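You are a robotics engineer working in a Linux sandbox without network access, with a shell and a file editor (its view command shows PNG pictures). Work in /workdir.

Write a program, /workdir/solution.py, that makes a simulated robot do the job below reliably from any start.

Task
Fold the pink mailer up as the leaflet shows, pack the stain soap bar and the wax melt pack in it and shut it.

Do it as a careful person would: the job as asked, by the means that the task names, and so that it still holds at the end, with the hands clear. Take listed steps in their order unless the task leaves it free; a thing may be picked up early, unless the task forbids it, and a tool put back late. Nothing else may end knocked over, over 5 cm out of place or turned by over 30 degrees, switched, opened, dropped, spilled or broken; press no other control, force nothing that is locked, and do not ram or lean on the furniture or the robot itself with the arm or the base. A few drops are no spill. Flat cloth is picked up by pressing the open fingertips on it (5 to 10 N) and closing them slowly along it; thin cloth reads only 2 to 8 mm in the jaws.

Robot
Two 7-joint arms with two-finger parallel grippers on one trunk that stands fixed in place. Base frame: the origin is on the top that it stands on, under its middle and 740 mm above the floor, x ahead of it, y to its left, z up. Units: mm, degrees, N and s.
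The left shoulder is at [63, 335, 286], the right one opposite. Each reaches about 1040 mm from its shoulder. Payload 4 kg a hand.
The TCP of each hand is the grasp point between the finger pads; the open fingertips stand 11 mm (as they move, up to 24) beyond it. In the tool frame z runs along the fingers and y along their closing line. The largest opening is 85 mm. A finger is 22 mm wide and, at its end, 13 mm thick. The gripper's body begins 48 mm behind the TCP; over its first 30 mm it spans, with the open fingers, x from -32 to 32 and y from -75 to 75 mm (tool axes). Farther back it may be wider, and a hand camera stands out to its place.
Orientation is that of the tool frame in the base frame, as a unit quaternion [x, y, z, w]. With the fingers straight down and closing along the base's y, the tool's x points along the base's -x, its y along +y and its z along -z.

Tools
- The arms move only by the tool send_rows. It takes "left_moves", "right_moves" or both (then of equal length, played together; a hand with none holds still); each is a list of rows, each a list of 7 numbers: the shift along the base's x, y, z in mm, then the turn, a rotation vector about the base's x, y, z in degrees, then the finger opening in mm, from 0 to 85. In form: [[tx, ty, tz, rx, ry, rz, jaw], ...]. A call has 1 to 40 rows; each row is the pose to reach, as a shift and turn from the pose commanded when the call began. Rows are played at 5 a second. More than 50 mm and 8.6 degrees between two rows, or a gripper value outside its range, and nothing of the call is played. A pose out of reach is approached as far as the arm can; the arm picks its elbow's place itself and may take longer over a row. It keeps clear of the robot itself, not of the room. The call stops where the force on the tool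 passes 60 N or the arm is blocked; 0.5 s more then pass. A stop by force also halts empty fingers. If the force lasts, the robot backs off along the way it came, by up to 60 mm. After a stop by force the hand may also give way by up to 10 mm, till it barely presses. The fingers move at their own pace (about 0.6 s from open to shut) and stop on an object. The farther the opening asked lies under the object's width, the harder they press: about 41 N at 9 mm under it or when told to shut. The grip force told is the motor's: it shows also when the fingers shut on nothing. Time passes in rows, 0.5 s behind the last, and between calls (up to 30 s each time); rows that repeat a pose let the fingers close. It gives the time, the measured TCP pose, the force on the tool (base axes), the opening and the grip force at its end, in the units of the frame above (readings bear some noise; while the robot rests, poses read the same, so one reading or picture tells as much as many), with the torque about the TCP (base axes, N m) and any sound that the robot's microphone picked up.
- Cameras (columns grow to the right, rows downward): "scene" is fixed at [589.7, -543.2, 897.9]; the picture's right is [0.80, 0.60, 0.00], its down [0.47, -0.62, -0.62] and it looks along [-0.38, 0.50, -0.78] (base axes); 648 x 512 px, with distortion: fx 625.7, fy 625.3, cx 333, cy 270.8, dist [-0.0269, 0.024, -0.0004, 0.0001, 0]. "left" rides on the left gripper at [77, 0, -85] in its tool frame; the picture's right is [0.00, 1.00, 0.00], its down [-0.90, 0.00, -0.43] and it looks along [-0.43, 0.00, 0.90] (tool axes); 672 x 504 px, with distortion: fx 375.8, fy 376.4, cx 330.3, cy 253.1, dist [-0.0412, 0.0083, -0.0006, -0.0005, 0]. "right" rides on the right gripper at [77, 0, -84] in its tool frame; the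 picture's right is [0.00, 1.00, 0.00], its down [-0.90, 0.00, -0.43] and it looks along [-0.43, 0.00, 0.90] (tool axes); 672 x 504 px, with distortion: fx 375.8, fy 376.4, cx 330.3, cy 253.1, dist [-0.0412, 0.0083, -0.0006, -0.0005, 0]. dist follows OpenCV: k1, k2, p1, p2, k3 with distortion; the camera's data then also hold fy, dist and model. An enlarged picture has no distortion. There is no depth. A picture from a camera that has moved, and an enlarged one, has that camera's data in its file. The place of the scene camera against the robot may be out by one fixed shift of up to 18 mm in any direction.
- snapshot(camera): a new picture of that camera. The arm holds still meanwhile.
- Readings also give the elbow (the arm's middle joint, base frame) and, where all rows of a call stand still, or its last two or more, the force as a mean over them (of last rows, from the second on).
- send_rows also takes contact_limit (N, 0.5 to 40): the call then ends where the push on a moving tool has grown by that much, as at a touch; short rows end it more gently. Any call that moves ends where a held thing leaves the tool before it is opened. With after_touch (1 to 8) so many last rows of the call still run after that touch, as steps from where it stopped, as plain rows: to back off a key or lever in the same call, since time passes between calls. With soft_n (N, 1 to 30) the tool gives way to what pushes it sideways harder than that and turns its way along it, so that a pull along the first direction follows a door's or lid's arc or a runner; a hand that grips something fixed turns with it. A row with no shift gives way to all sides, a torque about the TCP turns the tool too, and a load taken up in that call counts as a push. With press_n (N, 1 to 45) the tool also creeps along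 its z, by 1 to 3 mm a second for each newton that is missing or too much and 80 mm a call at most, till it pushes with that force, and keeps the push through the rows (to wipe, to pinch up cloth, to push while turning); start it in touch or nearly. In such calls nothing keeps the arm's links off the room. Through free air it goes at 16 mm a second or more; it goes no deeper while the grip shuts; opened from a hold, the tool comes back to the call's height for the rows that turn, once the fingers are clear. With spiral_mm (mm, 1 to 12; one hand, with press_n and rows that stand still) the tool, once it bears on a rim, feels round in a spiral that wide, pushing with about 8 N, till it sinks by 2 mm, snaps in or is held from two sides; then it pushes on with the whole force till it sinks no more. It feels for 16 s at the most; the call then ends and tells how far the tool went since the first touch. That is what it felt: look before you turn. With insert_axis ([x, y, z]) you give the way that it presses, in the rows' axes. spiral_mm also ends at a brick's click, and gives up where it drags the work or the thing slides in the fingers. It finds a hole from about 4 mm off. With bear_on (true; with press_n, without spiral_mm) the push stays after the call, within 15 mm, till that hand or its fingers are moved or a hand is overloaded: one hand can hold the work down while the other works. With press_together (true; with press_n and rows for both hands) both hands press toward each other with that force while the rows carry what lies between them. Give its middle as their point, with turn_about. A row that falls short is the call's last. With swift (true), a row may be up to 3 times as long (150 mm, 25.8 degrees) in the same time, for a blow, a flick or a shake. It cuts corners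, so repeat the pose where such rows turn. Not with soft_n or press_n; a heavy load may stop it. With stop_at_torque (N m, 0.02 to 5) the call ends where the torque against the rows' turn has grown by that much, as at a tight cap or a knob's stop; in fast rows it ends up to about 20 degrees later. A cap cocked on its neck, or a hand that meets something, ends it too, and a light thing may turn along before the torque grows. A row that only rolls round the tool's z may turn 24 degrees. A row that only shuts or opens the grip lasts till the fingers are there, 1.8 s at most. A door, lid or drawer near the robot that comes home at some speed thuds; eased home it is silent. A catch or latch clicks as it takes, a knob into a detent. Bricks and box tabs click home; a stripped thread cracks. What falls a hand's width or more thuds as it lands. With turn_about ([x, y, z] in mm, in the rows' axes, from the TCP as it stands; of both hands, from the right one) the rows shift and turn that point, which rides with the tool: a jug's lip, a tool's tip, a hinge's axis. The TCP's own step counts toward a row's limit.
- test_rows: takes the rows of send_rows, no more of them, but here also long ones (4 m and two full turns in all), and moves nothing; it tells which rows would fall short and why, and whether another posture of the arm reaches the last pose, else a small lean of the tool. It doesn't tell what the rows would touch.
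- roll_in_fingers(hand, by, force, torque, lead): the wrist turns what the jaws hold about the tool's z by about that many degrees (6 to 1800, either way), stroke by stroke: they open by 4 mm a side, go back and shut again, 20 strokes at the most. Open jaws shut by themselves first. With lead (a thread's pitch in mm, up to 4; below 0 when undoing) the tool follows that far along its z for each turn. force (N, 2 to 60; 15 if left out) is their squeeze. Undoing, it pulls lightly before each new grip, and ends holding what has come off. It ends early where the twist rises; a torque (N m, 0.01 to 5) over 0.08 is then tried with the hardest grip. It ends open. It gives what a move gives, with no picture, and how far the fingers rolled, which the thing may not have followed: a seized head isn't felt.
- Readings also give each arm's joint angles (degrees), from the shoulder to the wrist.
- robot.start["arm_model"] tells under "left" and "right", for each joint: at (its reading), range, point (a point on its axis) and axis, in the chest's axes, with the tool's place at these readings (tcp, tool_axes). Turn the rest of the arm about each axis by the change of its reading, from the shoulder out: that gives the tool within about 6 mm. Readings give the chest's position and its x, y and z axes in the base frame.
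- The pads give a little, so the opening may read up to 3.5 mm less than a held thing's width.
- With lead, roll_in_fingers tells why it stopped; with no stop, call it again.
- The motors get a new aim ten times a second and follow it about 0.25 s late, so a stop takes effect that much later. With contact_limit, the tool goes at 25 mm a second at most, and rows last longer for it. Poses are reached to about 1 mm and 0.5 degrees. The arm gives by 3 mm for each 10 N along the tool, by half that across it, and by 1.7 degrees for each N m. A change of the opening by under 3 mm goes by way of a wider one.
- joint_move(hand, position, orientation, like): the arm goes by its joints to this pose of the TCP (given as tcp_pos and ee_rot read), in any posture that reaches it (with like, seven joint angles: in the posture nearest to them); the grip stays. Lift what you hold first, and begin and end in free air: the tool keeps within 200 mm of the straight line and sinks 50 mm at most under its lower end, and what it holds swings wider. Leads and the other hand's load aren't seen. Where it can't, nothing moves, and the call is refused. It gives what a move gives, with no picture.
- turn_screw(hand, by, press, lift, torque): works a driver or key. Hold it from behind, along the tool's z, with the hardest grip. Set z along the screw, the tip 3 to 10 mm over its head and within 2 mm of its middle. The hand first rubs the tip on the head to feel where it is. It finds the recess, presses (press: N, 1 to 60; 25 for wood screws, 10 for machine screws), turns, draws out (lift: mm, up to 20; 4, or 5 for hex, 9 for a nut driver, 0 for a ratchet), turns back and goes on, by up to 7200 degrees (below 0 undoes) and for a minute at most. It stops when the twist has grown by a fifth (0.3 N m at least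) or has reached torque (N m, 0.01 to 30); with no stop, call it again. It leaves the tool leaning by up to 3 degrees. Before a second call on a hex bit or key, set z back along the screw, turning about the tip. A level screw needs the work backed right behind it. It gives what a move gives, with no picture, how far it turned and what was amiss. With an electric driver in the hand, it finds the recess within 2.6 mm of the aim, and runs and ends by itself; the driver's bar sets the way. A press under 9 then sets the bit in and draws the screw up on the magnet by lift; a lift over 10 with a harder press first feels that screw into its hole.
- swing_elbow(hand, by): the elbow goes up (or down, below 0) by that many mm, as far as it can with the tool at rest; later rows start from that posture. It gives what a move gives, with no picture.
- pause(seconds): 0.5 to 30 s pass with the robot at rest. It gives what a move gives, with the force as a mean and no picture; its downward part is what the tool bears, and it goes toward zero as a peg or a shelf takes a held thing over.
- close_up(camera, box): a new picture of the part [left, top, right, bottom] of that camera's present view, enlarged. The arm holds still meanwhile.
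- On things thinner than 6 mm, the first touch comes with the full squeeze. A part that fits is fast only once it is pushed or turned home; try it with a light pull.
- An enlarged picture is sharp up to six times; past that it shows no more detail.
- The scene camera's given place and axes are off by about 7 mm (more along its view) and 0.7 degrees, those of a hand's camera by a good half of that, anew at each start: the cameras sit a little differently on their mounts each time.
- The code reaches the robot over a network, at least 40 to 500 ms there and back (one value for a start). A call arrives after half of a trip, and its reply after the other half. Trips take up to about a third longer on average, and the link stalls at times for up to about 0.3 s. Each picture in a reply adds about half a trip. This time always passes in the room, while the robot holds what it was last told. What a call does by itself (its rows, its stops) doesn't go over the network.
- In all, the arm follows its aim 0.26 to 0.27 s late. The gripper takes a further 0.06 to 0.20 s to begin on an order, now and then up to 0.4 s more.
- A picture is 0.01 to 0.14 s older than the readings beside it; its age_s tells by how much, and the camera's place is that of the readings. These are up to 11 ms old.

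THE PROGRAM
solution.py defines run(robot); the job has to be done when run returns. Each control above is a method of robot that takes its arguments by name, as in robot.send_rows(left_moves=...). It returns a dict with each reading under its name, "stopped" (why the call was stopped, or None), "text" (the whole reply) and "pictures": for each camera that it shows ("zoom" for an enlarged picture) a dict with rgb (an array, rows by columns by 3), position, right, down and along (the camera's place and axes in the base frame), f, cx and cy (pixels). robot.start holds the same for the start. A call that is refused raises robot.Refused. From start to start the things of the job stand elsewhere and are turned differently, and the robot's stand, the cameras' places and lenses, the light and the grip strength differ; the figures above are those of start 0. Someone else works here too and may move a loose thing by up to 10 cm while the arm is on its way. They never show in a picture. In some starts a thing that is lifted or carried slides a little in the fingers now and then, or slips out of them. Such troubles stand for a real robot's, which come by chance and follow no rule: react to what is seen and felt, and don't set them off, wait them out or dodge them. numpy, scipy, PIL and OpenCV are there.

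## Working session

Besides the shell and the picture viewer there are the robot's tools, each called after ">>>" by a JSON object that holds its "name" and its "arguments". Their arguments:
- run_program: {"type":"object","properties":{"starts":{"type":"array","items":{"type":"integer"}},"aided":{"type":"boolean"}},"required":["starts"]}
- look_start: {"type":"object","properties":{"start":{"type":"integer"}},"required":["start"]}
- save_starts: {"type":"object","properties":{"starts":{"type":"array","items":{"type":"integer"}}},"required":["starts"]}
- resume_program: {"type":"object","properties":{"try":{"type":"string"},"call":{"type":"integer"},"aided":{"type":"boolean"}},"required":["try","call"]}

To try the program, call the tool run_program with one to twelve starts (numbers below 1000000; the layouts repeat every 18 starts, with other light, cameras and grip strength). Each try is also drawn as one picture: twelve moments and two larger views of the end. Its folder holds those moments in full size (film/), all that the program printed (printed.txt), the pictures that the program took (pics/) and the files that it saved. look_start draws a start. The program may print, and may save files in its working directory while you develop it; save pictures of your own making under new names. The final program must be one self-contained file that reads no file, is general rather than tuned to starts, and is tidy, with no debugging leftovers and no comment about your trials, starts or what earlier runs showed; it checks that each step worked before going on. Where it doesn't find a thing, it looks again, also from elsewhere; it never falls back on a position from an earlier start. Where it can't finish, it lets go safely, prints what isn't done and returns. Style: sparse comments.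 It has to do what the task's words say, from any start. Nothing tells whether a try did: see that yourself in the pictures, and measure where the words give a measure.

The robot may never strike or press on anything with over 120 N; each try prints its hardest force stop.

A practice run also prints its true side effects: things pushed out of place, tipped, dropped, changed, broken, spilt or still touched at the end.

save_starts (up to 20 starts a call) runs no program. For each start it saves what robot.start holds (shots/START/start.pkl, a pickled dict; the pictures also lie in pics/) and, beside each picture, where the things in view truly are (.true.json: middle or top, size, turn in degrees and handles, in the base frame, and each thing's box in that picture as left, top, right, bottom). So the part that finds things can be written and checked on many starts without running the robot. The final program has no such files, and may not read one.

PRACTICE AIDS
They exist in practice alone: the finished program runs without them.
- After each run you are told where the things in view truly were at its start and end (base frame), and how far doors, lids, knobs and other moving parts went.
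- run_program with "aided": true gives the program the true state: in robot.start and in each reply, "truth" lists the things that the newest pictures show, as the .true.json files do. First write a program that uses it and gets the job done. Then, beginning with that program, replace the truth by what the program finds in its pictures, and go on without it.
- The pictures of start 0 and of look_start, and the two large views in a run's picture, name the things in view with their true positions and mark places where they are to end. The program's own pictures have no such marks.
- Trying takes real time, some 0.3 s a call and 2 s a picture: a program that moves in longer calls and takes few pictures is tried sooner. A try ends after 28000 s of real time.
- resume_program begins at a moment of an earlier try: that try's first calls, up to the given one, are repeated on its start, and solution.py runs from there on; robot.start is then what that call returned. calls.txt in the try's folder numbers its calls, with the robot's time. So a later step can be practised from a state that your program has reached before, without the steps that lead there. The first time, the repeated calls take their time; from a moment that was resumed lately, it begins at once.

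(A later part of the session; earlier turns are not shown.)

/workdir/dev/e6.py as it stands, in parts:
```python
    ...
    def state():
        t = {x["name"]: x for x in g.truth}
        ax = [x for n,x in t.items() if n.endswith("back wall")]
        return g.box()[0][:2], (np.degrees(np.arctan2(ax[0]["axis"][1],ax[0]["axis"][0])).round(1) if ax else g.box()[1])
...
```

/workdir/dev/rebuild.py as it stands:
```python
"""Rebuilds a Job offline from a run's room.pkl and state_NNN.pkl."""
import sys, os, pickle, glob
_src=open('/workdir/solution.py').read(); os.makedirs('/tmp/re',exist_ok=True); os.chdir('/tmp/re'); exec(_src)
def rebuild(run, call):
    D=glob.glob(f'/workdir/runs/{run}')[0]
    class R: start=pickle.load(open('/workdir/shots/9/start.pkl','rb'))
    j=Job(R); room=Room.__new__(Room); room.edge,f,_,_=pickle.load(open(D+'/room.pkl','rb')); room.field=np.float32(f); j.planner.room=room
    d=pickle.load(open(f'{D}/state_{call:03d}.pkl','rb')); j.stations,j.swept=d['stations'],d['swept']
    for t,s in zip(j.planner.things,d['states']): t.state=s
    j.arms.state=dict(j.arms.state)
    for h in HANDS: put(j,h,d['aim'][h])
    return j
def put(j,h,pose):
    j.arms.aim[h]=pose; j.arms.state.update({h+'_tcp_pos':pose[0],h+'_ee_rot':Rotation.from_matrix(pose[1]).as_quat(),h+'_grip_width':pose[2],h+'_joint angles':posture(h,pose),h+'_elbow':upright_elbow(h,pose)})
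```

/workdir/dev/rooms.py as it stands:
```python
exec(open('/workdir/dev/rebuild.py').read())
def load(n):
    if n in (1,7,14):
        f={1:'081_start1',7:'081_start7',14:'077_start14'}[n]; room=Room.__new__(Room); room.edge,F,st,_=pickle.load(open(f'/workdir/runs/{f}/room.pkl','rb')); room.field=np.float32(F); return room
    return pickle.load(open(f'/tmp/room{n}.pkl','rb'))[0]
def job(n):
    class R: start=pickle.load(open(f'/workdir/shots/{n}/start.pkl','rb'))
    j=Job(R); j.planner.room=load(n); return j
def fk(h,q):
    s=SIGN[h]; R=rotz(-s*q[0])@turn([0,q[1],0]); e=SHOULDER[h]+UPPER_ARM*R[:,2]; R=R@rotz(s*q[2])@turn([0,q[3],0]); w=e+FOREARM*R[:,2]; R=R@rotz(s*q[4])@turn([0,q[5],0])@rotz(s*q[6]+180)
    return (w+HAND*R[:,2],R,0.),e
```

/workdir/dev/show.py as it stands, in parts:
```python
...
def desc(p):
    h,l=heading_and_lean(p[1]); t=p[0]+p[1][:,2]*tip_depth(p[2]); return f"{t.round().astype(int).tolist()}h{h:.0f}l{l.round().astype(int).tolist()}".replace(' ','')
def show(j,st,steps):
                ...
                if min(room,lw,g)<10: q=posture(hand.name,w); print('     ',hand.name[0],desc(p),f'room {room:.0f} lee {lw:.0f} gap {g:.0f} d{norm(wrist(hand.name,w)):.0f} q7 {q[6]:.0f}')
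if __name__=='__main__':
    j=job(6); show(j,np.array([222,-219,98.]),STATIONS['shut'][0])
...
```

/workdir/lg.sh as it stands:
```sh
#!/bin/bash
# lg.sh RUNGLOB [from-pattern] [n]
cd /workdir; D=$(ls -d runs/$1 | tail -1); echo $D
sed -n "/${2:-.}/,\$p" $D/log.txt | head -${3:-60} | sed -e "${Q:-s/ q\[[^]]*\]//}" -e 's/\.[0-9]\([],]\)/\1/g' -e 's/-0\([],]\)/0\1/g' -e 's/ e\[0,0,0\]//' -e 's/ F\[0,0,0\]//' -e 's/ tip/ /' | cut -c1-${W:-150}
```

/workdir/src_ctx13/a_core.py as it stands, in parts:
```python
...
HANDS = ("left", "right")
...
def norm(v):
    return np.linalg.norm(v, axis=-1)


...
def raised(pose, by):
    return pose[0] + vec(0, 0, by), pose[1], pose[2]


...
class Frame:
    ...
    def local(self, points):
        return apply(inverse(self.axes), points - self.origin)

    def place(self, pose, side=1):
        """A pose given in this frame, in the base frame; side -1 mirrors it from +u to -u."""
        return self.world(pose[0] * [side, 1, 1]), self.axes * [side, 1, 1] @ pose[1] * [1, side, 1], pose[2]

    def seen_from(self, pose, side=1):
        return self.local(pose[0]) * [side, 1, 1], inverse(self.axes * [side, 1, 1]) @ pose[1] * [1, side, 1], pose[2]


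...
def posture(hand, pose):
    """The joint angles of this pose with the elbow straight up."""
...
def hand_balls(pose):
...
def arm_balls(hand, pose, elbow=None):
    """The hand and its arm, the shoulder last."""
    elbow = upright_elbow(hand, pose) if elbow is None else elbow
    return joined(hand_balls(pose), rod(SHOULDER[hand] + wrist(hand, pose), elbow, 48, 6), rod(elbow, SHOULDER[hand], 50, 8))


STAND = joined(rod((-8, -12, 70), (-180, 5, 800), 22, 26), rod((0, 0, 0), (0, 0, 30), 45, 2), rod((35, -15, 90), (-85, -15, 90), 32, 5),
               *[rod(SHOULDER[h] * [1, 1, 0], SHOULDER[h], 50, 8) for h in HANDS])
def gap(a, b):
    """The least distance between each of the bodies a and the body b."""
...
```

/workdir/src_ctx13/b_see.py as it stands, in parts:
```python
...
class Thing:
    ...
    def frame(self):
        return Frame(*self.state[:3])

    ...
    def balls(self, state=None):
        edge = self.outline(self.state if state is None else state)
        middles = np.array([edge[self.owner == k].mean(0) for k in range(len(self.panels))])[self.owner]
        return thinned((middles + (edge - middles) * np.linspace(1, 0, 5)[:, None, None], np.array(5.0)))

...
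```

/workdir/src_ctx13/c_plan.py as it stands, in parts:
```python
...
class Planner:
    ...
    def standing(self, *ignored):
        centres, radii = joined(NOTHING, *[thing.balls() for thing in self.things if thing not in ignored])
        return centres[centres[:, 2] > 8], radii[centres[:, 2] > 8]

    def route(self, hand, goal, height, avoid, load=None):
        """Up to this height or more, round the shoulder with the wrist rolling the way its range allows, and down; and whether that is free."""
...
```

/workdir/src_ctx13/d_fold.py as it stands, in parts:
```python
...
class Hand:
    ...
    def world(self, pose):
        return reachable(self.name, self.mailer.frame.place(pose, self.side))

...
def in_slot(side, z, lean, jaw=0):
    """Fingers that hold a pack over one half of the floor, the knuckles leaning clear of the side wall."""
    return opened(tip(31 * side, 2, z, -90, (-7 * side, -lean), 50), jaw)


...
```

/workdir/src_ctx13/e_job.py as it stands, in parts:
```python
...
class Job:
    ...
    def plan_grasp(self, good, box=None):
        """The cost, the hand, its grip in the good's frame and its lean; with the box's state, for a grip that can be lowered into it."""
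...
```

View /tmp/a.png

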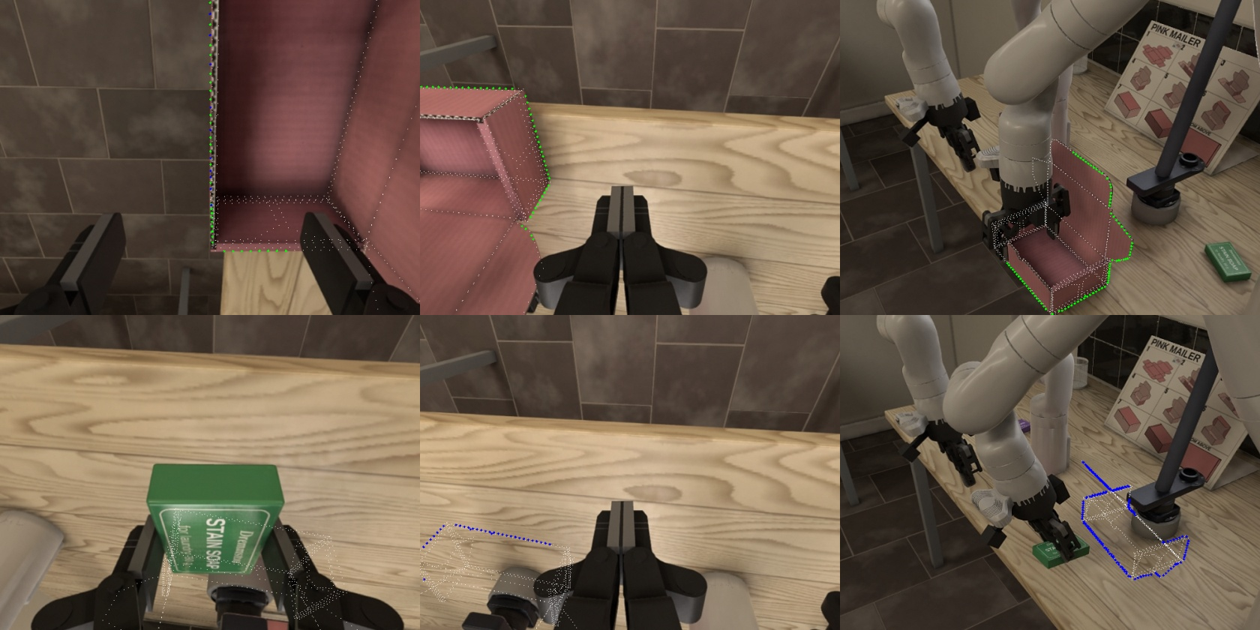

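```bash
cd /workdir && cat > dev/r12.py <<'EOF'
exec(open('/workdir/dev/show.py').read().split("if __name__")[0])
j=rebuild('084_start12',369); P=j.planner; F=j.mailer.frame; g=j.goods[0]
print(j.mailer.state.round(), g.state.round())
_,hand,grip,lean=j.plan_grasp(g,j.mailer.state)
put(j,'left',raised(g.frame.place(grip),35))
path,free=P.route('left',hand.world(in_slot(1,105,lean)),100,P.standing(g),g)
B=j.mailer.balls(); print(len(B[1]),np.unique(B[1]), F.local(B[0]).max(0).round())
for p in path:
    body=p[0]+np.array([(x,0,15) for x in (-25,0,25)])@p[1].T,np.full(3,26.)
    print(desc(F.seen_from(p)), gap(hand_balls(p),B).round(), gap(body,B).round(), posture('left',p).round())
EOF
python3 dev/r12.py; grep -n "def balls" -A14 src/b_see.py; grep -n "def outline" -A16 src/b_see.py
```

```text
[283.  11.  91.  93.  90.   0.   0.  90.  90.   0.  91.  92.  88.  90.
  90.   0.  89.  92.  88.] [ -1. 192. 246.  90.  90.  90.  90.]
361 [5.] [140.  61. 235.]
[189,278,202]h154l[-18,9] 952.0 974.0 [114.   2.   0. 125.  -0.  72.  -0.]
[195,264,202]h162l[-18,7] 952.0 974.0 [110.   1.   0. 127.  -0.  72.  -4.]
[197,251,202]h170l[-19,6] 952.0 974.0 [105.  -0.   0. 128.   0.  72.  -7.]
[196,237,202]h178l[-19,4] 952.0 974.0 [100.  -1.   0. 128.   0.  72. -10.]
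[191,222,201]h-174l[-19,3] 952.0 974.0 [ 95.  -1.   0. 128.   1.  72. -13.]
[183,206,201]h-167l[-19,2] 952.0 974.0 [ 90.   0.   0. 127.   2.  72. -15.]
[175,187,201]h-159l[-19,1] 79.0 974.0 [ 84.   1.   0. 126.   2.  72. -18.]
[166,166,201]h-151l[-18,0] 53.0 75.0 [ 78.   3.   0. 124.   3.  71. -20.]
[158,143,201]h-143l[-18,-2] 30.0 51.0 [ 73.   4.   0. 122.   4.  71. -23.]
[151,118,201]h-135l[-18,-3] 21.0 29.0 [ 67.   6.   0. 120.   4.  71. -25.]
[145,92,201]h-128l[-17,-4] 34.0 15.0 [ 61.   8.   0. 118.   4.  71. -27.]
[140,64,201]h-120l[-16,-6] 14.0 16.0 [ 56.  10.   0. 115.   4.  72. -29.]
[136,36,201]h-112l[-15,-7] 14.0 26.0 [ 50.  13.   0. 111.   4.  73. -32.]
[129,10,201]h-104l[-14,-10] 36.0 27.0 [ 46.  16.   0. 107.   3.  74. -34.]
[112,-10,201]h-97l[-12,-13] 54.0 26.0 [ 43.  20.   0. 102.  -0.  76. -37.]
[72,-10,202]h-92l[-9,-17] 55.0 20.0 [ 43.  24.   0.  96.  -5.  79. -40.]
[31,3,202]h-90l[-7,-20] 43.0 7.0 [ 45.  27.   0.  92.  -9.  81. -43.]
[31,3,102]h-90l[-7,-20] 24.0 6.0 [ 45.  35.   0.  99. -10.  65. -40.]
132:    def balls(self, state=None):
133-        edge = self.outline(self.state if state is None else state)
134-        middles = np.array([edge[self.owner == k].mean(0) for k in range(len(self.panels))])[self.owner]
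135-        return thinned((middles + (edge - middles) * np.linspace(1, 0, 5)[:, None, None], np.array(5.0)))
136-
137-    def paint(self, pixels, size, which=slice(None)):
138-        mask = np.zeros(size[::-1], np.uint8)
139-        for polygon in np.split(np.int32(pixels * 8), np.flatnonzero(np.diff(self.owner[which])) + 1):
140-            cv2.fillPoly(mask, [polygon], 1, shift=3)
141-        return mask
142-
143-
144-def mailer_panels():
145-    def across(half, near, far, *middle):
146-        side = [(half, near), (half, far), *middle]
125:    def outline(self, states, eye=None, which=slice(None), out=0):
126-        """Points along the panels' edges, on the faces toward the eye."""
127-        R, t = self.placed(states)
128-        if eye is not None:
129-            t = t + R[..., 2] * self.thickness / 2 * np.sign(((eye - t) * R[..., 2]).sum(-1))[..., None]
130-        return apply(R[..., self.owner[which], :, :], (self.points + out * self.outward)[which]) + t[..., self.owner[which], :]
131-
132-    def balls(self, state=None):
133-        edge = self.outline(self.state if state is None else state)
134-        middles = np.array([edge[self.owner == k].mean(0) for k in range(len(self.panels))])[self.owner]
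135-        return thinned((middles + (edge - middles) * np.linspace(1, 0, 5)[:, None, None], np.array(5.0)))
136-
137-    def paint(self, pixels, size, which=slice(None)):
138-        mask = np.zeros(size[::-1], np.uint8)
139-        for polygon in np.split(np.int32(pixels * 8), np.flatnonzero(np.diff(self.owner[which])) + 1):
140-            cv2.fillPoly(mask, [polygon], 1, shift=3)
141-        return mask
```

```bash
cd /workdir && Q="s/XX//" W=190 ./lg.sh 084_start1 "square_walls" 75 | grep -v "route"
```

```text
runs/084_start1
###### square_walls [] 177
#178 t373 l [25,-59,12] e[-1,0,1] F[0,0,1] w2.6 q[8,32,-13,131,23,19,61] B=55 L=-0
  == #181 pink [292,222,77] q0.96 s0.8 err[-1,-1] -0.2 tilt0 
#182 t382 r [-182,0,15] e[1,0,0] w0.0 q[65,36,12,118,-38,26,-33] 
#183 t384 r [-182,0,3] e[1,0,10] F[-5,3,25] w0.0 q[64,38,10,118,-40,24,-31] 
#184 t385 r [-182,0,3] e[1,0,9] F[-8,4,36] w0.0 q[64,38,10,119,-40,23,-31] 
#185 t387 r [-182,0,3] e[6,-3,0] F[0,0,36] w0.0 q[63,38,9,120,-41,21,-30] 
#186 t389 l [25,-60,25] e[-1,0,2] w85.1 q[7,32,-14,132,23,18,61] F=47
#187 t391 l [25,-59,112] e[-1,0,-1] w85.1 q[-1,19,-23,126,12,36,72] F=42
  == #190 pink [292,221,77] q0.91 s0.5 err[-2,-1] -0.5 tilt0 F=43/42
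#191 t395 l [36,-61,101] e[-1,0,0] w0.1 q[-2,19,-22,125,10,38,69] 
   elbow l t397 [13, 18, -2, 125, 0, 38, 81] 
#193 t400 l [187,-29,118] e[0,-1,-2] w0.1 q[-1,24,20,114,-11,57,40] 
  == #196 pink [292,221,78] q0.89 s0.5 err[-1,-1] -0.4 tilt0 
#197 t404 l [182,-5,15] e[2,-2,0] w0.1 q[-8,34,15,127,-22,32,54] 
#198 t405 l [181,-4,3] e[0,-1,10] F[-1,1,23] w0.1 q[-9,35,13,128,-24,29,56] 
#199 t407 l [181,-4,3] e[0,-1,9] F[-2,5,35] w0.1 q[-10,35,13,128,-24,29,56] 
#200 t408 l [181,-4,3] e[1,-4,0] F[-1,-2,36] w0.1 q[-10,35,12,129,-24,28,57] 
#201 t410 r [-182,0,29] e[-6,2,-18] w0.0 q[66,35,14,118,-36,28,-35] 
#202 t412 r [-193,-27,122] e[-1,-1,1] w0.0 q[63,25,20,110,-29,48,-38] 
  == #205 pink [292,221,78] q0.92 s0.4 err[-1,-1] -0.4 tilt0 
#206 t416 r [-133,32,246] e[-3,2,0] w0.0 q[78,20,22,90,-17,69,-64] 
   elbow r t418 [62, 20, 0, 89, -9, 67, -72] 
#208 t420 r [-65,222,215] e[0,0,-2] w0.0 q[89,34,-1,72,1,74,-103] 
#209 t422 r [-65,222,175] e[0,1,4] F[0,-1,0] w0.0 q[89,36,-1,76,1,68,-103] 
    ['right hand out of reach, approached as far as the arm can: row 2 (row 2: the arm would meet the other arm; short by 6.0 mm and 0.0 degrees)']
LETGO 209 the right hand was stopped (out of reach) ['square_walls', 'overbend_back', 'move', 'require']
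#210 t423 l [181,-4,3] F[-2,-1,37] w0.1 q[-10,35,12,129,-24,28,57] 
#211 t425 l [185,-6,80] e[-1,2,-16] F[1,0,0] w0.1 q[-4,24,19,124,-16,44,48] 
#212 t426 r [-66,220,175] w0.0 q[89,36,-1,77,1,68,-103] 
#213 t428 r [-67,220,216] e[-2,0,1] w0.0 q[89,34,-1,73,1,74,-103] 
  == #216 pink [293,223,78] q0.84 s1.1 err[0,-2] 0.5 tilt0 F=55/42 B=54/55
###### square_walls [] 216
#217 t433 r [-88,216,243] e[-1,-1,1] w0.0 q[89,30,-2,74,1,76,-103] 
#218 t434 l [146,-37,82] e[0,2,-16] F[1,0,0] w70.3 q[0,23,12,125,-12,39,58] 
#219 t437 l [28,-72,3] e[-1,4,-13] w70.3 q[17,35,-1,130,7,16,76] 
#220 t440 l [28,-59,2] e[-1,9,-7] F[0,7,20] w2.8 q[17,33,-2,133,7,16,76] F=88 B=58
  == #223 pink [284,222,79] q0.95 s0.8 err[-2,0] -0.0 tilt0 F=136/88
#224 t444 l [28,-59,3] e[-2,-3,-7] F[0,-5,16] w3.3 q[18,33,-1,130,6,16,78] F=91 B=53
  == #227 pink [305,216,77] q0.90 s1.0 err[-2,0] -0.1 tilt0 
#228 t449 r [-186,-3,16] e[-2,-2,1] w0.0 q[49,36,-7,118,-13,22,-55] 
#229 t450 r [-186,-3,3] e[-2,-2,9] F[-4,0,19] w0.0 q[49,38,-7,118,-13,19,-55] 
#230 t452 r [-186,-2,3] e[-2,-2,9] F[-9,1,35] w0.0 q[49,38,-6,118,-13,18,-55] 
#231 t454 r [-186,-3,3] e[6,0,0] F[0,2,36] w0.0 q[48,38,-8,120,-13,16,-54] 
#232 t456 l [29,-59,15] e[-2,-1,-7] F[0,-1,0] w85.2 q[18,33,-1,130,7,16,78] F=49
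#233 t458 l [28,-51,98] e[-2,5,-14] w85.2 q[15,20,-4,127,5,33,79] F=43
  == #236 pink [305,215,77] q0.91 s0.5 err[-2,-1] -0.0 tilt0 F=45/43
#237 t464 l [186,-20,106] e[-2,5,-13] w0.0 q[1,26,20,113,-12,56,39] 
  == #240 pink [306,216,77] q0.87 s0.5 err[-1,0] 0.1 tilt0 
#241 t467 l [182,5,4] e[0,5,-10] F[0,3,7] w0.0 q[-8,36,13,126,-21,31,50] 
#242 t469 l [182,4,4] e[1,4,10] F[0,0,6] w0.0 q[-9,35,12,127,-21,30,51] 
    ['stopped in row 5 (left hand): the force on the tool passed its limit at 65 N (the readings are from after the stop); the commanded pose is now the measured one']
LETGO 242 the left hand was stopped (stopped in row 5 (left hand): the force on the tool passed its limit at 6 ['square_walls', 'hold_strip', 'bear', 'move', 'require']
#243 t470 l [182,4,4] F[0,0,5] w0.0 q[-9,35,12,127,-21,30,51] 
#244 t473 l [186,2,94] e[-1,2,-2] F[0,0,1] w0.0 q[-4,23,18,122,-13,47,44] 
#245 t474 r [-187,-3,4] F[0,0,3] w0.0 q[49,38,-7,120,-13,17,-54] 
#246 t476 r [-192,-6,96] e[1,0,0] w0.0 q[49,25,-5,116,-12,33,-57] 
  == #249 pink [306,216,77] q0.92 s0.4 err[-1,-1] -0.1 tilt0 F=42 B=52
###### square_walls [] 249
#250 t481 l [124,-45,95] e[0,1,-1] w70.1 q[1,23,6,122,-8,41,61] 
#251 t484 l [25,-73,13] e[-3,1,-2] w70.1 q[16,34,-3,126,7,20,78] 
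#252 t486 l [27,-59,14] e[0,2,3] F[0,4,14] w2.7 q[15,32,-4,129,7,20,78] F=89 B=56
  == #255 pink [303,216,77] q0.97 s0.6 err[-2,0] 0.2 tilt0 F=87/89
#256 t490 l [27,-59,13] e[-1,-2,3] F[-1,-3,10] w2.7 q[15,32,-4,130,7,18,77] 
  == #259 pink [300,216,78] q0.98 s0.6 err[-2,0] 0.4 tilt0 
#260 t494 r [-181,2,13] e[3,2,-1] F[-1,0,0] w0.0 q[50,37,-6,117,-13,22,-56] 
#261 t496 r [-182,1,3] e[2,1,9] F[-2,2,21] w0.0 q[50,38,-7,118,-13,19,-55] 
#262 t497 r [-182,1,3] e[2,1,9] F[-8,4,35] w0.0 q[50,38,-6,118,-13,19,-55] 
#263 t499 r [-182,1,3] e[5,-3,0] F[0,2,36] w0.0 q[50,38,-7,119,-14,17,-55] 
#264 t501 l [27,-59,27] e[-1,-2,3] w84.9 q[15,32,-4,130,7,19,77] F=48
#265 t503 l [28,-54,110] e[0,1,-2] w84.9 q[12,18,-8,126,5,36,80] F=43
  == #268 pink [301,216,77] q0.94 s0.5 err[-2,0] 0.1 tilt0 F=44/43
#269 t508 l [187,-23,117] e[-1,2,-2] w0.1 q[-2,24,18,114,-10,57,38] 
   elbow l t510 [-15, 24, 0, 112, -3, 57, 30] 
#271 t511 l [188,-25,120] w0.1 q[-15,24,0,112,-3,57,30] 
```

```bash
cd /workdir && W=170 ./lg.sh 084_start1 "second_side" 66 | grep -v "route"
```

```text
runs/084_start1
###### second_side ['right'] 390
#391 t751 r [-188,-23,121] e[0,0,1] w0.2 
   elbow r t754 [46, 24, -1, 112, -18, 44, -47] 
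#393 t756 r [-150,26,31] e[-1,1,0] w0.2 
#394 t759 r [-54,44,32] F[1,0,0] w0.2 lbe=171
#395 t762 r [-147,25,33] e[0,0,1] F[-1,0,0] w0.2 lbe=90
#396 t767 r [-54,-43,32] F[-1,4,1] w0.2 lfe=172
#397 t769 r [-149,-26,32] e[-1,-1,0] w0.2 lfe=91
#398 t771 r [-173,-20,89] w0.2 
#399 t773 l [96,-2,101] e[0,2,-12] w0.0 
#400 t774 l [38,8,64] e[0,2,1] w0.0 
   elbow l t776 [17, 32, 2, 119, -5, 52, 0] 
#402 t777 l [37,6,16] w0.0 
#403 t779 l [37,6,6] e[0,0,12] F[3,2,30] w0.0 
#404 t780 l [37,6,6] e[0,0,12] F[3,3,34] w0.0 
#405 t782 l [37,6,6] e[2,-2,0] F[7,0,35] w0.0 
#406 t784 r [-193,-24,121] e[0,0,1] w0.2 
  == #409 pink [293,198,78] q0.98 s0.6 err[-2,0] -0.0 tilt0 lfe=93/91 lbe=91/90
#410 t790 r [-249,-1,15] e[0,-1,0] F[0,0,-1] w0.2 
#411 t792 r [-240,-1,0] e[-5,0,3] F[-8,-2,10] w0.2 
#412 t795 r [-238,-1,17] e[-8,0,-2] F[-13,-3,2] w0.2 li=8 lt=8 lo=-0
#413 t796 r [-217,0,48] e[-5,0,2] F[-9,0,9] w0.2 li=45
#414 t797 r [-245,1,59] e[1,0,0] w0.2 li=18 lt=0
#415 t799 r [-247,0,0] e[0,0,-1] w0.2 
#416 t802 r [-176,0,26] e[-1,0,0] F[-3,0,2] w0.2 li=90 lt=11
#417 t804 r [-228,1,88] e[0,0,-1] F[0,0,1] w0.2 li=43 lt=1
#418 t809 r [-186,1,12] e[-2,1,0] w70.3 
#419 t812 r [-168,0,8] e[1,0,2] F[0,0,3] w3.1 li=82 lt=7
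#420 t816 r [-122,0,74] e[0,0,1] F[-1,0,0] w3.1 li=4 lt=-4 lo=72
#421 t818 r [-122,-1,74] e[0,0,2] F[-1,0,0] w10.4 li=16 lt=-2 lo=68
#422 t819 r [-118,-1,61] e[0,0,1] F[-1,0,0] w10.4 li=14
#423 t821 r [-118,-1,61] e[0,0,1] F[-1,0,0] w2.8 li=2 lo=72
#424 t824 r [-161,-1,8] e[0,0,2] F[0,-1,4] w3.6 li=9 lt=76 lo=6
#425 t826 r [-161,-1,8] e[-2,0,2] F[-4,-1,7] w3.6 li=18 lt=97 lo=3
#426 t828 r [-163,-1,8] e[0,0,1] F[0,-1,0] w3.6 li=15 lt=72
#427 t831 r [-136,-1,56] F[-1,-1,0] w3.2 li=6 lt=30 lo=54
#428 t833 r [-100,-1,67] e[0,0,-1] F[-1,0,-3] w3.2 li=4 lt=-2 lo=89
#429 t836 r [-98,-1,70] F[-1,0,-1] w25.3 li=16 lt=18 lo=78
#430 t838 r [-216,0,134] e[0,1,-1] w55.3 li=24 lt=24
#431 t840 l [37,4,37] e[-3,0,-13] w0.0 
#432 t842 l [94,0,81] w0.0 lo=44
#433 t844 l [94,1,70] e[0,1,8] F[-1,0,23] w0.0 
#434 t845 l [94,1,70] e[0,1,8] F[-1,1,24] w0.0 
  == #437 pink [292,196,78] q0.95 s0.6 err[-3,0] 0.5 tilt0 lo=47 lt=25/24 li=21/24
#438 t850 r [-218,0,60] e[-1,2,0] w55.3 
#439 t854 r [-82,-3,72] e[0,-1,1] w55.7 lt=39 li=38 lo=84
#440 t858 r [-86,0,17] e[1,0,0] F[2,0,0] w32.8 li=76 lo=88 lt=81
#441 t861 r [-95,0,17] e[1,0,0] F[3,0,0] w9.7 li=111 lo=90 lt=69
#442 t864 r [-95,0,17] e[1,0,9] F[-1,0,18] w9.7 li=110 lt=71
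#443 t865 r [-95,0,14] e[2,0,12] F[-2,1,23] w9.7 li=102 lt=78
#444 t867 r [-95,0,14] e[2,0,12] w9.7 
#445 t868 r [-96,0,8] w25.5 
#446 t870 r [-96,-1,88] e[1,0,2] F[-1,0,0] w25.5 
#447 t873 r [-218,-2,61] e[-1,0,1] w55.6 rt=89 ri=91
#448 t877 r [-82,-1,71] w55.6 
#449 t881 r [-87,0,18] F[-1,0,0] w32.6 
#450 t884 r [-95,0,18] e[2,0,1] F[4,0,0] w9.7 
#451 t886 r [-95,0,16] e[2,0,9] F[-1,0,16] w9.0 
#452 t888 r [-95,0,16] e[2,0,14] F[-4,1,26] w9.0 
#453 t889 r [-95,0,17] e[2,0,14] w9.0 
#454 t891 r [-97,1,8] w25.6 
#455 t892 r [-96,-1,85] e[1,-1,0] w25.6 
LETGO 455 the tabs of a side did not click home ['second_side', 'lock_side', 'require']
#456 t894 l [94,1,70] F[0,-1,24] w0.0 
#457 t895 l [96,-11,96] e[0,1,-9] w0.0 
```

```bash
cd /workdir && for r in 084_start1 084_start17 084_start11 084_start12; do echo $r; grep -n -B8 -A9 "SOUND.*click" runs/$r/log.txt | grep -v "route\|elbow" | sed -e 's/ q\[[^]]*\]//' -e 's/^[0-9]*.//' -e 's/\.[0-9]\([],]\)/\1/g' | grep -v "==" | awk '/tip\[-?(8[0-9]|9[0-9]),/||/SOUND/||/--/' | cut -c1-110 | head -24; done; grep "^#44[2-5]" runs/084_start1/log.txt
```

```text
084_start1
#368 t708 l tip[96,-2,69] e[1,1,-0] F[5,-1,3] w3.1 ri=-16 rt=16 lfe=66 ro=90 lbe=64 rfe=90 rbe=90
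#369 t711 l tip[94,-3,70] e[0,0,-0] F[0,1,0] w25.2 ri=-3 rt=33 ro=80 rfe=88 rbe=88
#374 t724 l tip[83,-4,17] e[0,-0,0] F[-0,0,3] w32.9 ri=64 rt=89 lfe=69 F=84
#375 t726 l tip[95,-3,18] e[-0,-0,1] F[-3,-0,6] w9.7 ri=108 rt=72 lbe=66
#376 t728 l tip[95,-3,18] e[-0,-0,11] F[-2,1,32] w9.7 ri=106 rt=74
   SOUND 377 heard: click, click
#377 t730 l tip[95,-3,16] e[-0,-0,14] F[-1,3,42] w9.7 ri=98 rt=82
#378 t731 l tip[96,-2,7] e[0,0,-0] F[-0,0,0] w26.8 ri=96
#379 t733 l tip[97,-2,85] e[0,0,0] F[-0,0,-0] w26.8 
#380 t735 l tip[97,-3,80] e[-0,-0,-0] F[0,0,-0] w0.0 
#381 t737 l tip[96,-2,70] e[-1,0,10] F[-0,3,27] w0.0 
#382 t738 l tip[95,-2,70] e[-1,0,9] F[0,3,30] w0.0 rt=85 ri=94
#383 t740 l tip[96,-2,70] e[0,-2,-0] F[-0,-0,32] w0.0 
084_start17
#363 t847 r tip[-96,0,70] e[-1,-0,0] F[-4,-1,1] w3.3 li=-10 lt=10 rfe=62 rbe=62 lo=90 lbe=90 lfe=90
#364 t849 r tip[-95,0,70] e[-0,-0,-0] F[-1,0,0] w24.9 li=3 lt=28 lo=80 lbe=88 lfe=88
#368 t862 r tip[-84,1,18] e[-0,0,0] F[0,0,1] w33.5 li=58 lo=89 lt=95 rfe=64 rbe=65 B=90 F=90
#369 t865 r tip[-95,0,18] e[-0,-0,1] F[0,-0,3] w9.2 li=110 lt=70
#370 t867 r tip[-95,0,18] e[-0,-0,11] F[-5,1,22] w9.2 li=108 lt=72
   SOUND 371 heard: click, click
#371 t868 r tip[-95,0,16] e[-0,-0,13] F[-7,0,27] w9.2 li=100 lt=81
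#372 t870 r tip[-96,1,8] e[-0,0,0] F[0,-0,0] w26.3 
#373 t871 r tip[-96,1,86] e[-1,-0,1] F[-1,-0,0] w26.3 L=-1
#374 t872 r tip[-97,1,86] e[-1,0,0] F[0,0,0] w26.3 
#375 t874 r tip[-97,1,80] e[-0,0,0] F[0,0,-0] w0.1 
#376 t876 r tip[-95,0,70] e[0,-0,10] F[-3,-0,16] w0.1 lo=90
#377 t877 r tip[-95,0,70] e[0,-0,10] F[-7,2,28] w0.1 lt=85 li=94
#378 t878 r tip[-96,1,70] e[4,-1,0] F[0,0,31] w0.1 
#440 t1002 l tip[95,0,13] e[-1,-0,11] F[0,-1,0] w9.6 
#441 t1003 l tip[97,1,8] e[0,0,0] F[0,-0,-0] w26.2 ri=101
#442 t1005 l tip[97,1,85] e[0,0,-0] F[-0,0,-0] w26.2 
#444 t1011 l tip[82,0,71] e[0,0,0] F[-0,-0,-0] w55.2 
#445 t1015 l tip[87,1,17] e[0,-0,-0] F[0,0,0] w33.2 
#446 t1018 l tip[95,0,17] e[-1,-0,0] F[-4,-2,2] w9.6 
#447 t1020 l tip[95,0,17] e[-1,-0,10] F[-3,0,34] w9.6 rt=80
   SOUND 448 heard: click, click
#448 t1021 l tip[95,0,9] e[-1,-0,7] F[-1,0,25] w9.6 
#449 t1022 l tip[96,1,8] e[-0,0,0] F[-0,-0,0] w26.5 ri=99
084_start11
#272 t484 l tip[96,-2,69] e[0,-0,0] F[2,-1,3] w3.2 ri=-18 rt=18 lfe=63 ro=90 lbe=63 rfe=90 rbe=90 lo=1
#273 t486 l tip[96,-2,70] e[0,0,0] F[0,0,0] w25.2 ri=-4 rt=36 ro=79 rfe=87 rbe=87
#277 t496 l tip[84,-2,18] e[0,-0,0] F[-0,0,1] w33.2 ri=64 rt=89
#278 t499 l tip[95,-2,18] e[0,-0,0] F[2,0,4] w9.6 ri=109 rt=71 F=85 B=85
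   SOUND 279 heard: click, click
#279 t501 l tip[95,-2,15] e[0,-0,8] F[5,2,22] w9.6 ri=100 rt=81
#280 t503 l tip[94,-2,8] e[0,-0,-0] F[0,-0,0] w26.3 
#281 t504 l tip[94,-3,85] e[0,-1,0] F[0,0,-0] w26.3 
#282 t505 l tip[94,-3,85] e[0,-1,0] F[-0,0,0] w26.3 
#284 t509 l tip[95,-1,79] e[0,0,-0] F[1,-0,0] w0.0 
#285 t510 l tip[94,-2,70] e[-0,-0,10] F[0,2,25] w0.0 rt=87 ri=92
#286 t512 l tip[94,-2,70] e[-0,-0,9] F[2,4,31] w0.0 rt=91 ri=89
#287 t513 l tip[94,-2,70] e[-1,-3,0] F[0,-0,31] w0.0 
#334 t606 l tip[94,0,79] e[-0,0,-0] F[-0,-0,0] w0.0 
#335 t608 l tip[93,0,70] e[-0,-0,8] F[0,2,23] w0.0 
#336 t609 l tip[93,0,70] e[-1,-0,8] F[0,2,25] w0.0 
#341 t616 r tip[-80,-1,71] e[0,0,0] F[-0,0,1] w55.5 lt=52 li=21 lo=86
#342 t620 r tip[-85,0,17] e[0,-0,0] F[0,-1,-0] w33.6 li=63 lo=89 lt=92
#343 t622 r tip[-95,0,18] e[0,0,1] F[1,1,5] w9.0 li=109 lt=71
   SOUND 344 heard: click, click
#344 t624 r tip[-95,0,16] e[0,-0,9] F[-1,2,23] w9.0 li=99 lt=81
#345 t626 r tip[-96,-1,8] e[-0,-0,-0] F[-0,-0,0] w26.3 
#346 t628 r tip[-96,-1,86] e[-0,-0,1] F[0,0,-0] w26.3 
#347 t629 r tip[-96,-1,86] e[-0,-0,0] F[-0,0,0] w26.3 
084_start12
#262 t468 l tip[98,-4,69] e[0,-1,0] F[3,-1,2] w3.3 ri=1 rt=-1 lfe=64 lbe=64 ro=90 rfe=90 rbe=90
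#263 t470 l tip[97,-4,70] e[0,-1,0] F[2,0,0] w25.4 ri=13 rt=17 ro=80 rfe=88
#267 t481 l tip[86,-5,17] e[-0,-1,-0] F[-1,-0,0] w32.8 ri=74 ro=88 rt=82 lfe=66 lbe=67 lo=0
#268 t484 l tip[95,-5,17] e[-0,-1,0] F[-2,-0,-0] w9.6 ri=110 ro=90 rt=70
#269 t485 l tip[95,-5,17] e[-0,-1,10] F[2,3,26] w9.6 
   SOUND 270 heard: click, click
#270 t487 l tip[95,-5,15] e[-0,-1,12] F[2,4,31] w9.6 ri=100 rt=81
#271 t488 l tip[96,-5,8] e[-0,-1,-0] F[-0,0,0] w26.3 
#272 t489 l tip[97,-5,85] e[1,-1,-0] F[0,-0,0] w26.3 
#273 t490 l tip[97,-5,85] e[1,-1,-0] F[0,0,0] w26.3 
#274 t492 l tip[97,-4,80] e[0,-0,-0] F[0,1,0] w0.1 
#275 t493 l tip[96,-4,70] e[-0,-0,10] F[-0,4,24] w0.1 
#276 t494 l tip[96,-4,70] e[-0,-0,10] F[1,5,30] w0.1 
#277 t496 l tip[96,-4,70] e[-0,-3,0] F[0,0,32] w0.1 
#326 t590 l tip[96,0,80] e[1,0,0] F[-0,-0,-0] w0.1 
#327 t591 l tip[93,-1,70] e[-1,-0,8] F[-0,1,19] w0.1 rt=83 lo=40
#328 t592 l tip[93,-1,70] e[-1,-0,8] F[0,2,23] w0.1 rt=86 ri=93
#334 t601 r tip[-85,-1,16] e[-0,-0,-0] F[0,-0,0] w32.1 li=56 lo=89 lt=98
#335 t604 r tip[-95,-1,18] e[-0,-0,1] F[-2,0,5] w9.1 li=109 lt=71 rt=88
   SOUND 336 heard: click, click
#336 t606 r tip[-95,-1,15] e[-0,-0,8] F[-5,1,22] w9.1 li=100 lt=80
#337 t608 r tip[-95,-1,8] e[-0,-0,0] F[-0,0,0] w26.7 
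#338 t609 r tip[-95,-1,86] e[-0,-0,0] F[1,0,-0] w26.7 
#339 t610 r tip[-95,-1,85] e[-0,-0,0] F[-0,0,-0] w26.7 
#442 t864 r tip[-95,0,17] e[1.8,-0.3,9.9] F[-1.6,0.2,18.0] w9.7 q[36,53,-47,97,-132,-52,64] li=110 lt=71
#443 t865 r tip[-95,0,14] e[2.0,-0.2,12.5] F[-2.5,1.5,23.7] w9.7 q[36,54,-47,97,-131,-52,64] li=102 lt=78
#444 t867 r tip[-95,0,14] e[2.0,-0.2,12.6] F[0.5,0.1,-0.1] w9.7 q[36,54,-47,97,-131,-52,64] 
#445 t868 r tip[-96,0,8] e[0.5,-0.6,-0.2] F[0.3,-0.4,0.0] w25.5 q[36,54,-46,98,-131,-51,64] 
```

```bash
cd /workdir && Q="s/XX//" W=190 ./lg.sh 084_start11 "raise_front" 50 | grep -v "==" | tail -32; cat > dev/gq.py <<'EOF'
exec(open('/workdir/dev/rooms.py').read())
def gq(ql,qr):
    B={}
    for h,q in (('left',ql),('right',qr)):
        p,e=fk(h,q); B[h]=arm_balls(h,p,e)
    D=norm(B['left'][0][:,None]-B['right'][0])-B['left'][1][:,None]-B['right'][1]
    i,k=np.unravel_index(D.argmin(),D.shape); 
    return round(D.min()),int(i),int(k),B['left'][0][i].round().tolist(),B['right'][0][k].round().tolist(),'stand',[round(float(gap((B[h][0][:-3],B[h][1][:-3]),STAND))) for h in HANDS]
if __name__=='__main__':
    print(gq([-10,35,12,129,-24,28,57],[89,36,-1,76,1,68,-103]))
EOF
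python3 dev/gq.py
```

```text
#109 t218 l [34,-139,60] e[0,1,0] w0.0 q[17,52,0,66,1,62,16] F=21
#110 t220 l [33,-141,4] e[0,1,2] w0.0 q[18,57,0,68,1,55,16] 
#111 t223 l [33,-62,29] e[-1,-3,2] F[0,-6,0] w0.0 q[14,46,-1,88,1,46,18] F=110
#112 t225 l [35,-120,91] e[1,0,1] w0.0 q[16,48,-1,70,1,63,17] F=54
#113 t227 r [-6,21,78] e[-10,-4,-30] w0.0 q[51,54,-12,64,24,55,62] 
###### raise_back [] 116
   route r True spare -3 -3 39 rows 7 top 174 cpu 0.5
   route r True spare -3 -3 39 rows 7 top 174 cpu 0.5
#117 t231 r [-6,21,118] e[130,3,-33] w0.0 q[51,51,-13,61,24,60,64] 
    ['right hand out of reach, approached as far as the arm can: row 2 (row 2: the arm would meet the other arm; short by 11.0 mm and 0.0 degrees)']
   route r True spare -3 -3 39 rows 7 top 174 cpu 0.4
#118 t232 r [-6,21,117] e[130,3,-33] w0.0 q[51,51,-13,61,24,60,64] 
    ['right hand out of reach, approached as far as the arm can: row 1 (row 1: the arm would meet the other arm; short by 8.0 mm and 0.0 degrees)']
LETGO 118 the right hand did not get to its place (out of reach) ['raise_back', 'bring', 'take', 'pinch_wall', 'travel', 'travel', 'make_way', 'travel', 'require']
#119 t233 l [37,-120,92] e[0,0,1] w0.0 q[16,48,-1,70,1,63,17] 
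#120 t234 l [37,-120,131] e[1,0,0] w0.0 q[16,45,-1,66,1,68,17] 
#121 t235 r [-6,21,118] w0.0 q[51,51,-13,61,24,60,64] 
#122 t236 r [-12,25,141] e[2,-2,-14] w0.0 q[51,49,-13,60,23,62,64] 
    ['right hand out of reach, approached as far as the arm can: row 3 (row 3: the arm would meet the other arm; short by 16.0 mm and 0.0 degrees)']
###### raise_back [] 125
#126 t241 r [-135,24,155] e[2,0,0] w0.0 q[61,39,19,75,-13,68,90] 
#127 t245 l [29,-75,17] e[-1,0,1] w70.5 q[5,51,-20,84,21,48,92] 
#128 t247 l [30,-59,14] e[0,0,4] F[-1,2,7] w2.8 q[4,50,-20,87,21,48,92] F=90
#132 t250 r [-236,41,204] e[0,-2,-1] F[-1,0,0] w0.0 q[64,24,19,92,-8,65,88] 
#133 t252 l [29,-59,14] e[1,-3,4] F[1,0,8] w3.6 q[22,44,-11,98,12,39,52] 
#137 t256 r [-50,93,65] F[-1,1,0] w0.0 q[77,29,21,126,7,9,96] 
   elbow r t259 [60, 28, -1, 126, 53, 15, 51] 
#139 t261 r [-56,95,16] w0.0 q[97,45,48,133,64,-18,38] 
#140 t262 r [-55,94,6] e[0,0,8] F[-3,2,24] w0.0 q[98,48,50,134,60,-22,41] 
#141 t263 r [-55,94,6] e[0,0,8] F[-4,2,22] w0.0 q[98,48,50,134,60,-22,41] 
#142 t265 r [-55,94,6] e[2,-2,0] F[0,0,22] w0.0 q[98,48,51,134,59,-23,42] 
#143 t268 l [19,22,132] e[3,-1,9] F[5,2,18] w2.7 q[26,21,-16,113,9,46,44] F=-0 B=92
(14, 28, 5, [62.0, 332.0, 286.0], [77.0, 248.0, 259.0], 'stand', [950, 11])
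```

```bash
cd /workdir && W=120 ./lg.sh 084_start17 "raise_front" 75 | grep "==\|LETGO\|#####\|PLAN" | head -24; W=150 ./lg.sh 084_start3 "clear wax" 22; W=150 ./lg.sh 084_start1 "clear wax" 20
```

```text
###### raise_front [] 99
  == #111 pink [63,-142,283] q0.97 s0.5 err[0,0] -0.1 tilt0 
  == #119 pink [72,-129,292] q0.98 s0.5 err[-3,1] 0.1 tilt0 
  == #131 pink [70,-128,298] q0.98 s0.6 err[0,0] 0.1 tilt0 
  == #139 pink [69,-127,303] q0.99 s0.6 err[0,0] -0.1 tilt0 
  == #147 pink [67,-125,307] q0.99 s0.4 err[-1,1] 0.4 tilt0 
  == #160 pink [66,-127,308] q0.99 s0.6 err[0,0] 0.1 tilt0 
runs/084_start3
###### clear wax melt pack 80
#81 t170 l [446,106,319] e[0,1,0] w78.5 
   elbow l t171 [-61, 13, 2, 87, -1, 78, -1] 
#83 t174 l [355,-212,253] e[0,0,1] w78.5 
   elbow l t176 [-18, 22, 0, 88, 6, 62, 5] 
#85 t179 l [16,-351,175] e[0,-2,0] w78.5 
#86 t182 l [-290,-150,105] e[2,0,-1] w78.5 
   elbow l t184 [78, 44, -1, 84, 21, 72, 16] 
#88 t185 l [-357,6,71] w78.5 
  == #89 purple [92,-91,234] q0.93 s0.5 err[-2,0] 0.4 tilt0 
#90 t187 l [-355,3,57] e[0,0,1] w78.5 
#91 t190 l [-356,2,25] e[0,0,9] F[0,0,1] w78.5 
    ["stopped in row 8 (left hand): the force on the tool changed by as much as was asked; the commanded pose now lies on the row's line, as far along
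LETGO 91 the left hand was stopped (stopped in row 8 (left hand): the force on the tool changed by as much as ['clear', 'park', 'pick', 'move', 'requi
#92 t191 l [-358,3,27] w85.3 
#93 t193 l [-377,8,110] w85.3 
#94 t194 r [-749,-379,328] w0.0 
#95 t195 r [-749,-380,368] w0.0 
  == #98 pink [208,241,71] q0.99 s0.6 err[0,-1] 0.3 tilt0 
#99 t202 l [-327,-28,240] e[1,0,0] w0.0 
  == #102 purple [34,-94,227] q0.99 s0.6 err[0,-2] -1.3 tilt0 
###### clear wax melt pack 102
runs/084_start1
###### clear wax melt pack 80
#81 t185 l [-453,-483,292] w0.0 
   elbow l t187 [-35, 0, 29, 105, 0, 75, 73] 
#83 t189 l [-480,-277,254] e[0,1,1] w78.2 
#84 t191 l [-348,-122,195] e[3,1,0] w78.2 
   elbow l t192 [17, 5, -6, 123, 16, 50, 32] 
#86 t194 l [-155,-142,133] e[-1,-2,-2] F[1,0,0] w78.2 
   elbow l t196 [71, 12, -3, 132, 22, 48, 9] 
#88 t198 l [-54,-315,79] e[-2,0,1] w78.2 
   elbow l t200 [118, 24, -4, 139, 7, 42, 1] 
#90 t201 l [-52,-316,71] w78.2 
  == #91 purple [11,215,232] q0.98 s0.5 err[-1,0] 0.4 tilt0 
#92 t203 l [-52,-316,55] e[-1,1,0] w78.2 
#93 t205 l [-51,-318,17] F[0,1,0] w78.2 
#94 t207 l [-54,-318,10] e[0,0,1] w49.8 
#95 t209 l [-54,-319,45] w49.8 
#96 t212 l [-123,-135,43] e[1,0,1] F[0,0,-1] w49.8 
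   elbow l t215 [76, 26, 1, 138, 29, 26, -21] 
#98 t217 l [-300,-89,40] w49.8 
#99 t219 l [-396,-214,39] e[-2,0,0] F[0,0,-1] w49.8 
```

```bash
cd /workdir && W=140 ./lg.sh 084_start17 "raise_front" 150 | grep -v "route\|elbow" | awk '/==|LETGO|####/ || /F\[/ {print}' | head -70
```

```text
###### raise_front [] 99
#102 t234 l [-82,246,83] e[0,0,-1] F[1,0,0] w0.0 
#105 t241 r [59,241,13] F[0,0,-1] w0.1 
#106 t242 l [-1,1,3] e[0,0,6] F[-5,2,12] w0.0 
#106 t242 r [59,240,2] e[0,0,6] F[3,-1,18] w0.1 
#107 t250 l [-2,10,3] e[0,1,6] F[-1,1,12] w0.0 
#107 t250 r [-60,250,2] e[4,1,6] F[10,0,18] w0.1 
  == #111 pink [63,-142,283] q0.97 s0.5 err[0,0] -0.1 tilt0 
#114 t272 l [1,0,3] e[0,0,6] F[-3,1,13] w0.0 
#114 t272 r [60,240,2] e[0,0,6] F[-1,-2,19] w0.1 
#115 t279 l [4,12,3] e[1,0,6] F[-2,0,14] w0.0 
#115 t279 r [-73,250,2] e[2,3,6] F[7,1,15] w0.1 
#116 t281 r [-75,247,102] F[0,-1,0] w0.1 
  == #119 pink [72,-129,292] q0.98 s0.5 err[-3,1] 0.1 tilt0 
#123 t300 l [-2,1,13] e[1,0,0] F[-1,0,0] w0.0 
#126 t305 l [-2,1,3] e[0,0,6] F[-3,1,15] w0.0 
#126 t305 r [57,241,3] e[0,0,6] F[0,-3,17] w0.1 
#127 t312 l [1,1,3] e[0,-1,6] F[-3,0,13] w0.0 
#127 t312 r [-73,241,3] e[2,3,6] F[7,2,15] w0.1 
  == #131 pink [70,-128,298] q0.98 s0.6 err[0,0] 0.1 tilt0 
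#134 t337 l [-1,0,2] e[0,0,6] F[-4,2,14] w0.0 
#134 t337 r [59,240,3] e[0,0,6] F[0,-4,18] w0.1 
#135 t343 l [2,0,3] e[1,-1,6] F[-2,0,14] w0.0 
#135 t343 r [-43,247,2] e[3,2,6] F[7,1,15] w0.1 
  == #139 pink [69,-127,303] q0.99 s0.6 err[0,0] -0.1 tilt0 
#140 t358 l [-1,0,13] F[-1,0,0] w0.0 
#142 t364 l [-1,0,2] e[0,0,6] F[-3,3,12] w0.0 
#142 t364 r [60,239,3] e[0,0,6] F[1,-3,14] w0.1 
#143 t369 l [2,-1,3] e[1,-1,6] F[-1,1,14] w0.0 
#143 t369 r [-23,250,3] e[3,2,6] F[6,1,15] w0.1 
  == #147 pink [67,-125,307] q0.99 s0.4 err[-1,1] 0.4 tilt0 
#155 t410 l [-2,1,2] e[-1,0,6] F[-2,3,12] w0.0 
#155 t410 r [57,242,3] e[0,0,6] F[1,-3,18] w0.1 
#156 t414 l [0,0,3] e[0,-1,6] F[0,1,13] w0.0 
#156 t414 r [-13,251,2] e[2,2,6] F[6,1,14] w0.1 
#157 t416 l [0,2,102] F[0,-1,0] w0.0 
  == #160 pink [66,-127,308] q0.99 s0.6 err[0,0] 0.1 tilt0 
#162 t442 r [23,246,88] F[1,0,0] w0.1 
#164 t446 l [0,-1,3] e[0,0,6] F[-1,0,13] w0.0 
#164 t446 r [60,241,3] e[0,1,6] F[1,-1,13] w0.1 
#165 t450 l [2,-1,3] e[1,-2,6] F[-1,0,12] w0.0 
#165 t450 r [6,252,3] e[3,2,6] F[7,0,14] w0.1 
#166 t452 l [1,2,101] F[1,0,0] w0.0 
  == #169 pink [66,-124,312] q0.98 s0.5 err[-1,1] 0.3 tilt0 
#170 t470 l [-1,2,13] F[0,-1,0] w0.0 
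#172 t477 l [-1,2,2] e[0,0,6] F[-4,3,14] w0.0 
#172 t477 r [58,242,3] e[0,0,6] F[0,-3,17] w0.1 
#173 t481 l [1,1,3] e[1,0,6] F[-2,1,14] w0.0 
#173 t481 r [9,252,3] e[4,2,6] F[7,0,16] w0.1 
  == #177 pink [65,-126,312] q0.99 s0.4 err[0,0] -0.1 tilt0 
LETGO 177 the mailer could not be put where its front wall is in reach ['raise_front']
  == #184 pink [65,-125,312] q0.98 s0.4 err[0,0] -0.0 tilt0 F=1/0
###### raise_front [] 184
#191 t521 l [0,0,2] e[0,0,6] F[-2,2,14] w0.0 
#191 t521 r [60,240,3] e[0,0,6] F[0,-4,14] w0.1 
#192 t525 l [2,0,3] e[1,-1,6] F[-2,0,14] w0.0 
#192 t525 r [24,250,2] e[4,1,6] F[8,0,15] w0.1 
#193 t526 r [20,247,101] F[0,0,-1] w0.1 
  == #196 pink [64,-126,314] q0.98 s0.4 err[0,0] 0.1 tilt0 
  == #202 pink [62,-127,314] q0.97 s0.6 err[0,-2] -0.2 tilt0 
#204 t542 r [-4,23,4] e[0,0,9] F[1,0,31] w0.1 
#205 t543 r [-4,23,4] e[0,0,9] F[1,-1,34] w0.1 
#206 t545 r [-4,23,3] e[-1,6,0] F[0,7,34] w0.1 
  == #209 pink [62,-126,314] q0.97 s0.6 err[-1,-2] -0.2 tilt0 
#211 t551 l [-42,-133,0] e[0,-4,2] F[0,-5,3] w0.0 
#212 t553 l [-41,-129,22] e[0,-12,3] F[0,-17,2] w0.0 F=20
#216 t561 l [-38,-70,28] e[0,-4,2] F[0,-7,0] w0.0 F=93
#218 t566 r [-4,14,96] e[1,-7,-11] F[0,0,-1] w0.1 
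  == #221 pink [67,-120,312] q0.96 s0.7 err[-1,-1] -0.3 tilt0 F=47/46
###### raise_back [] 221
```

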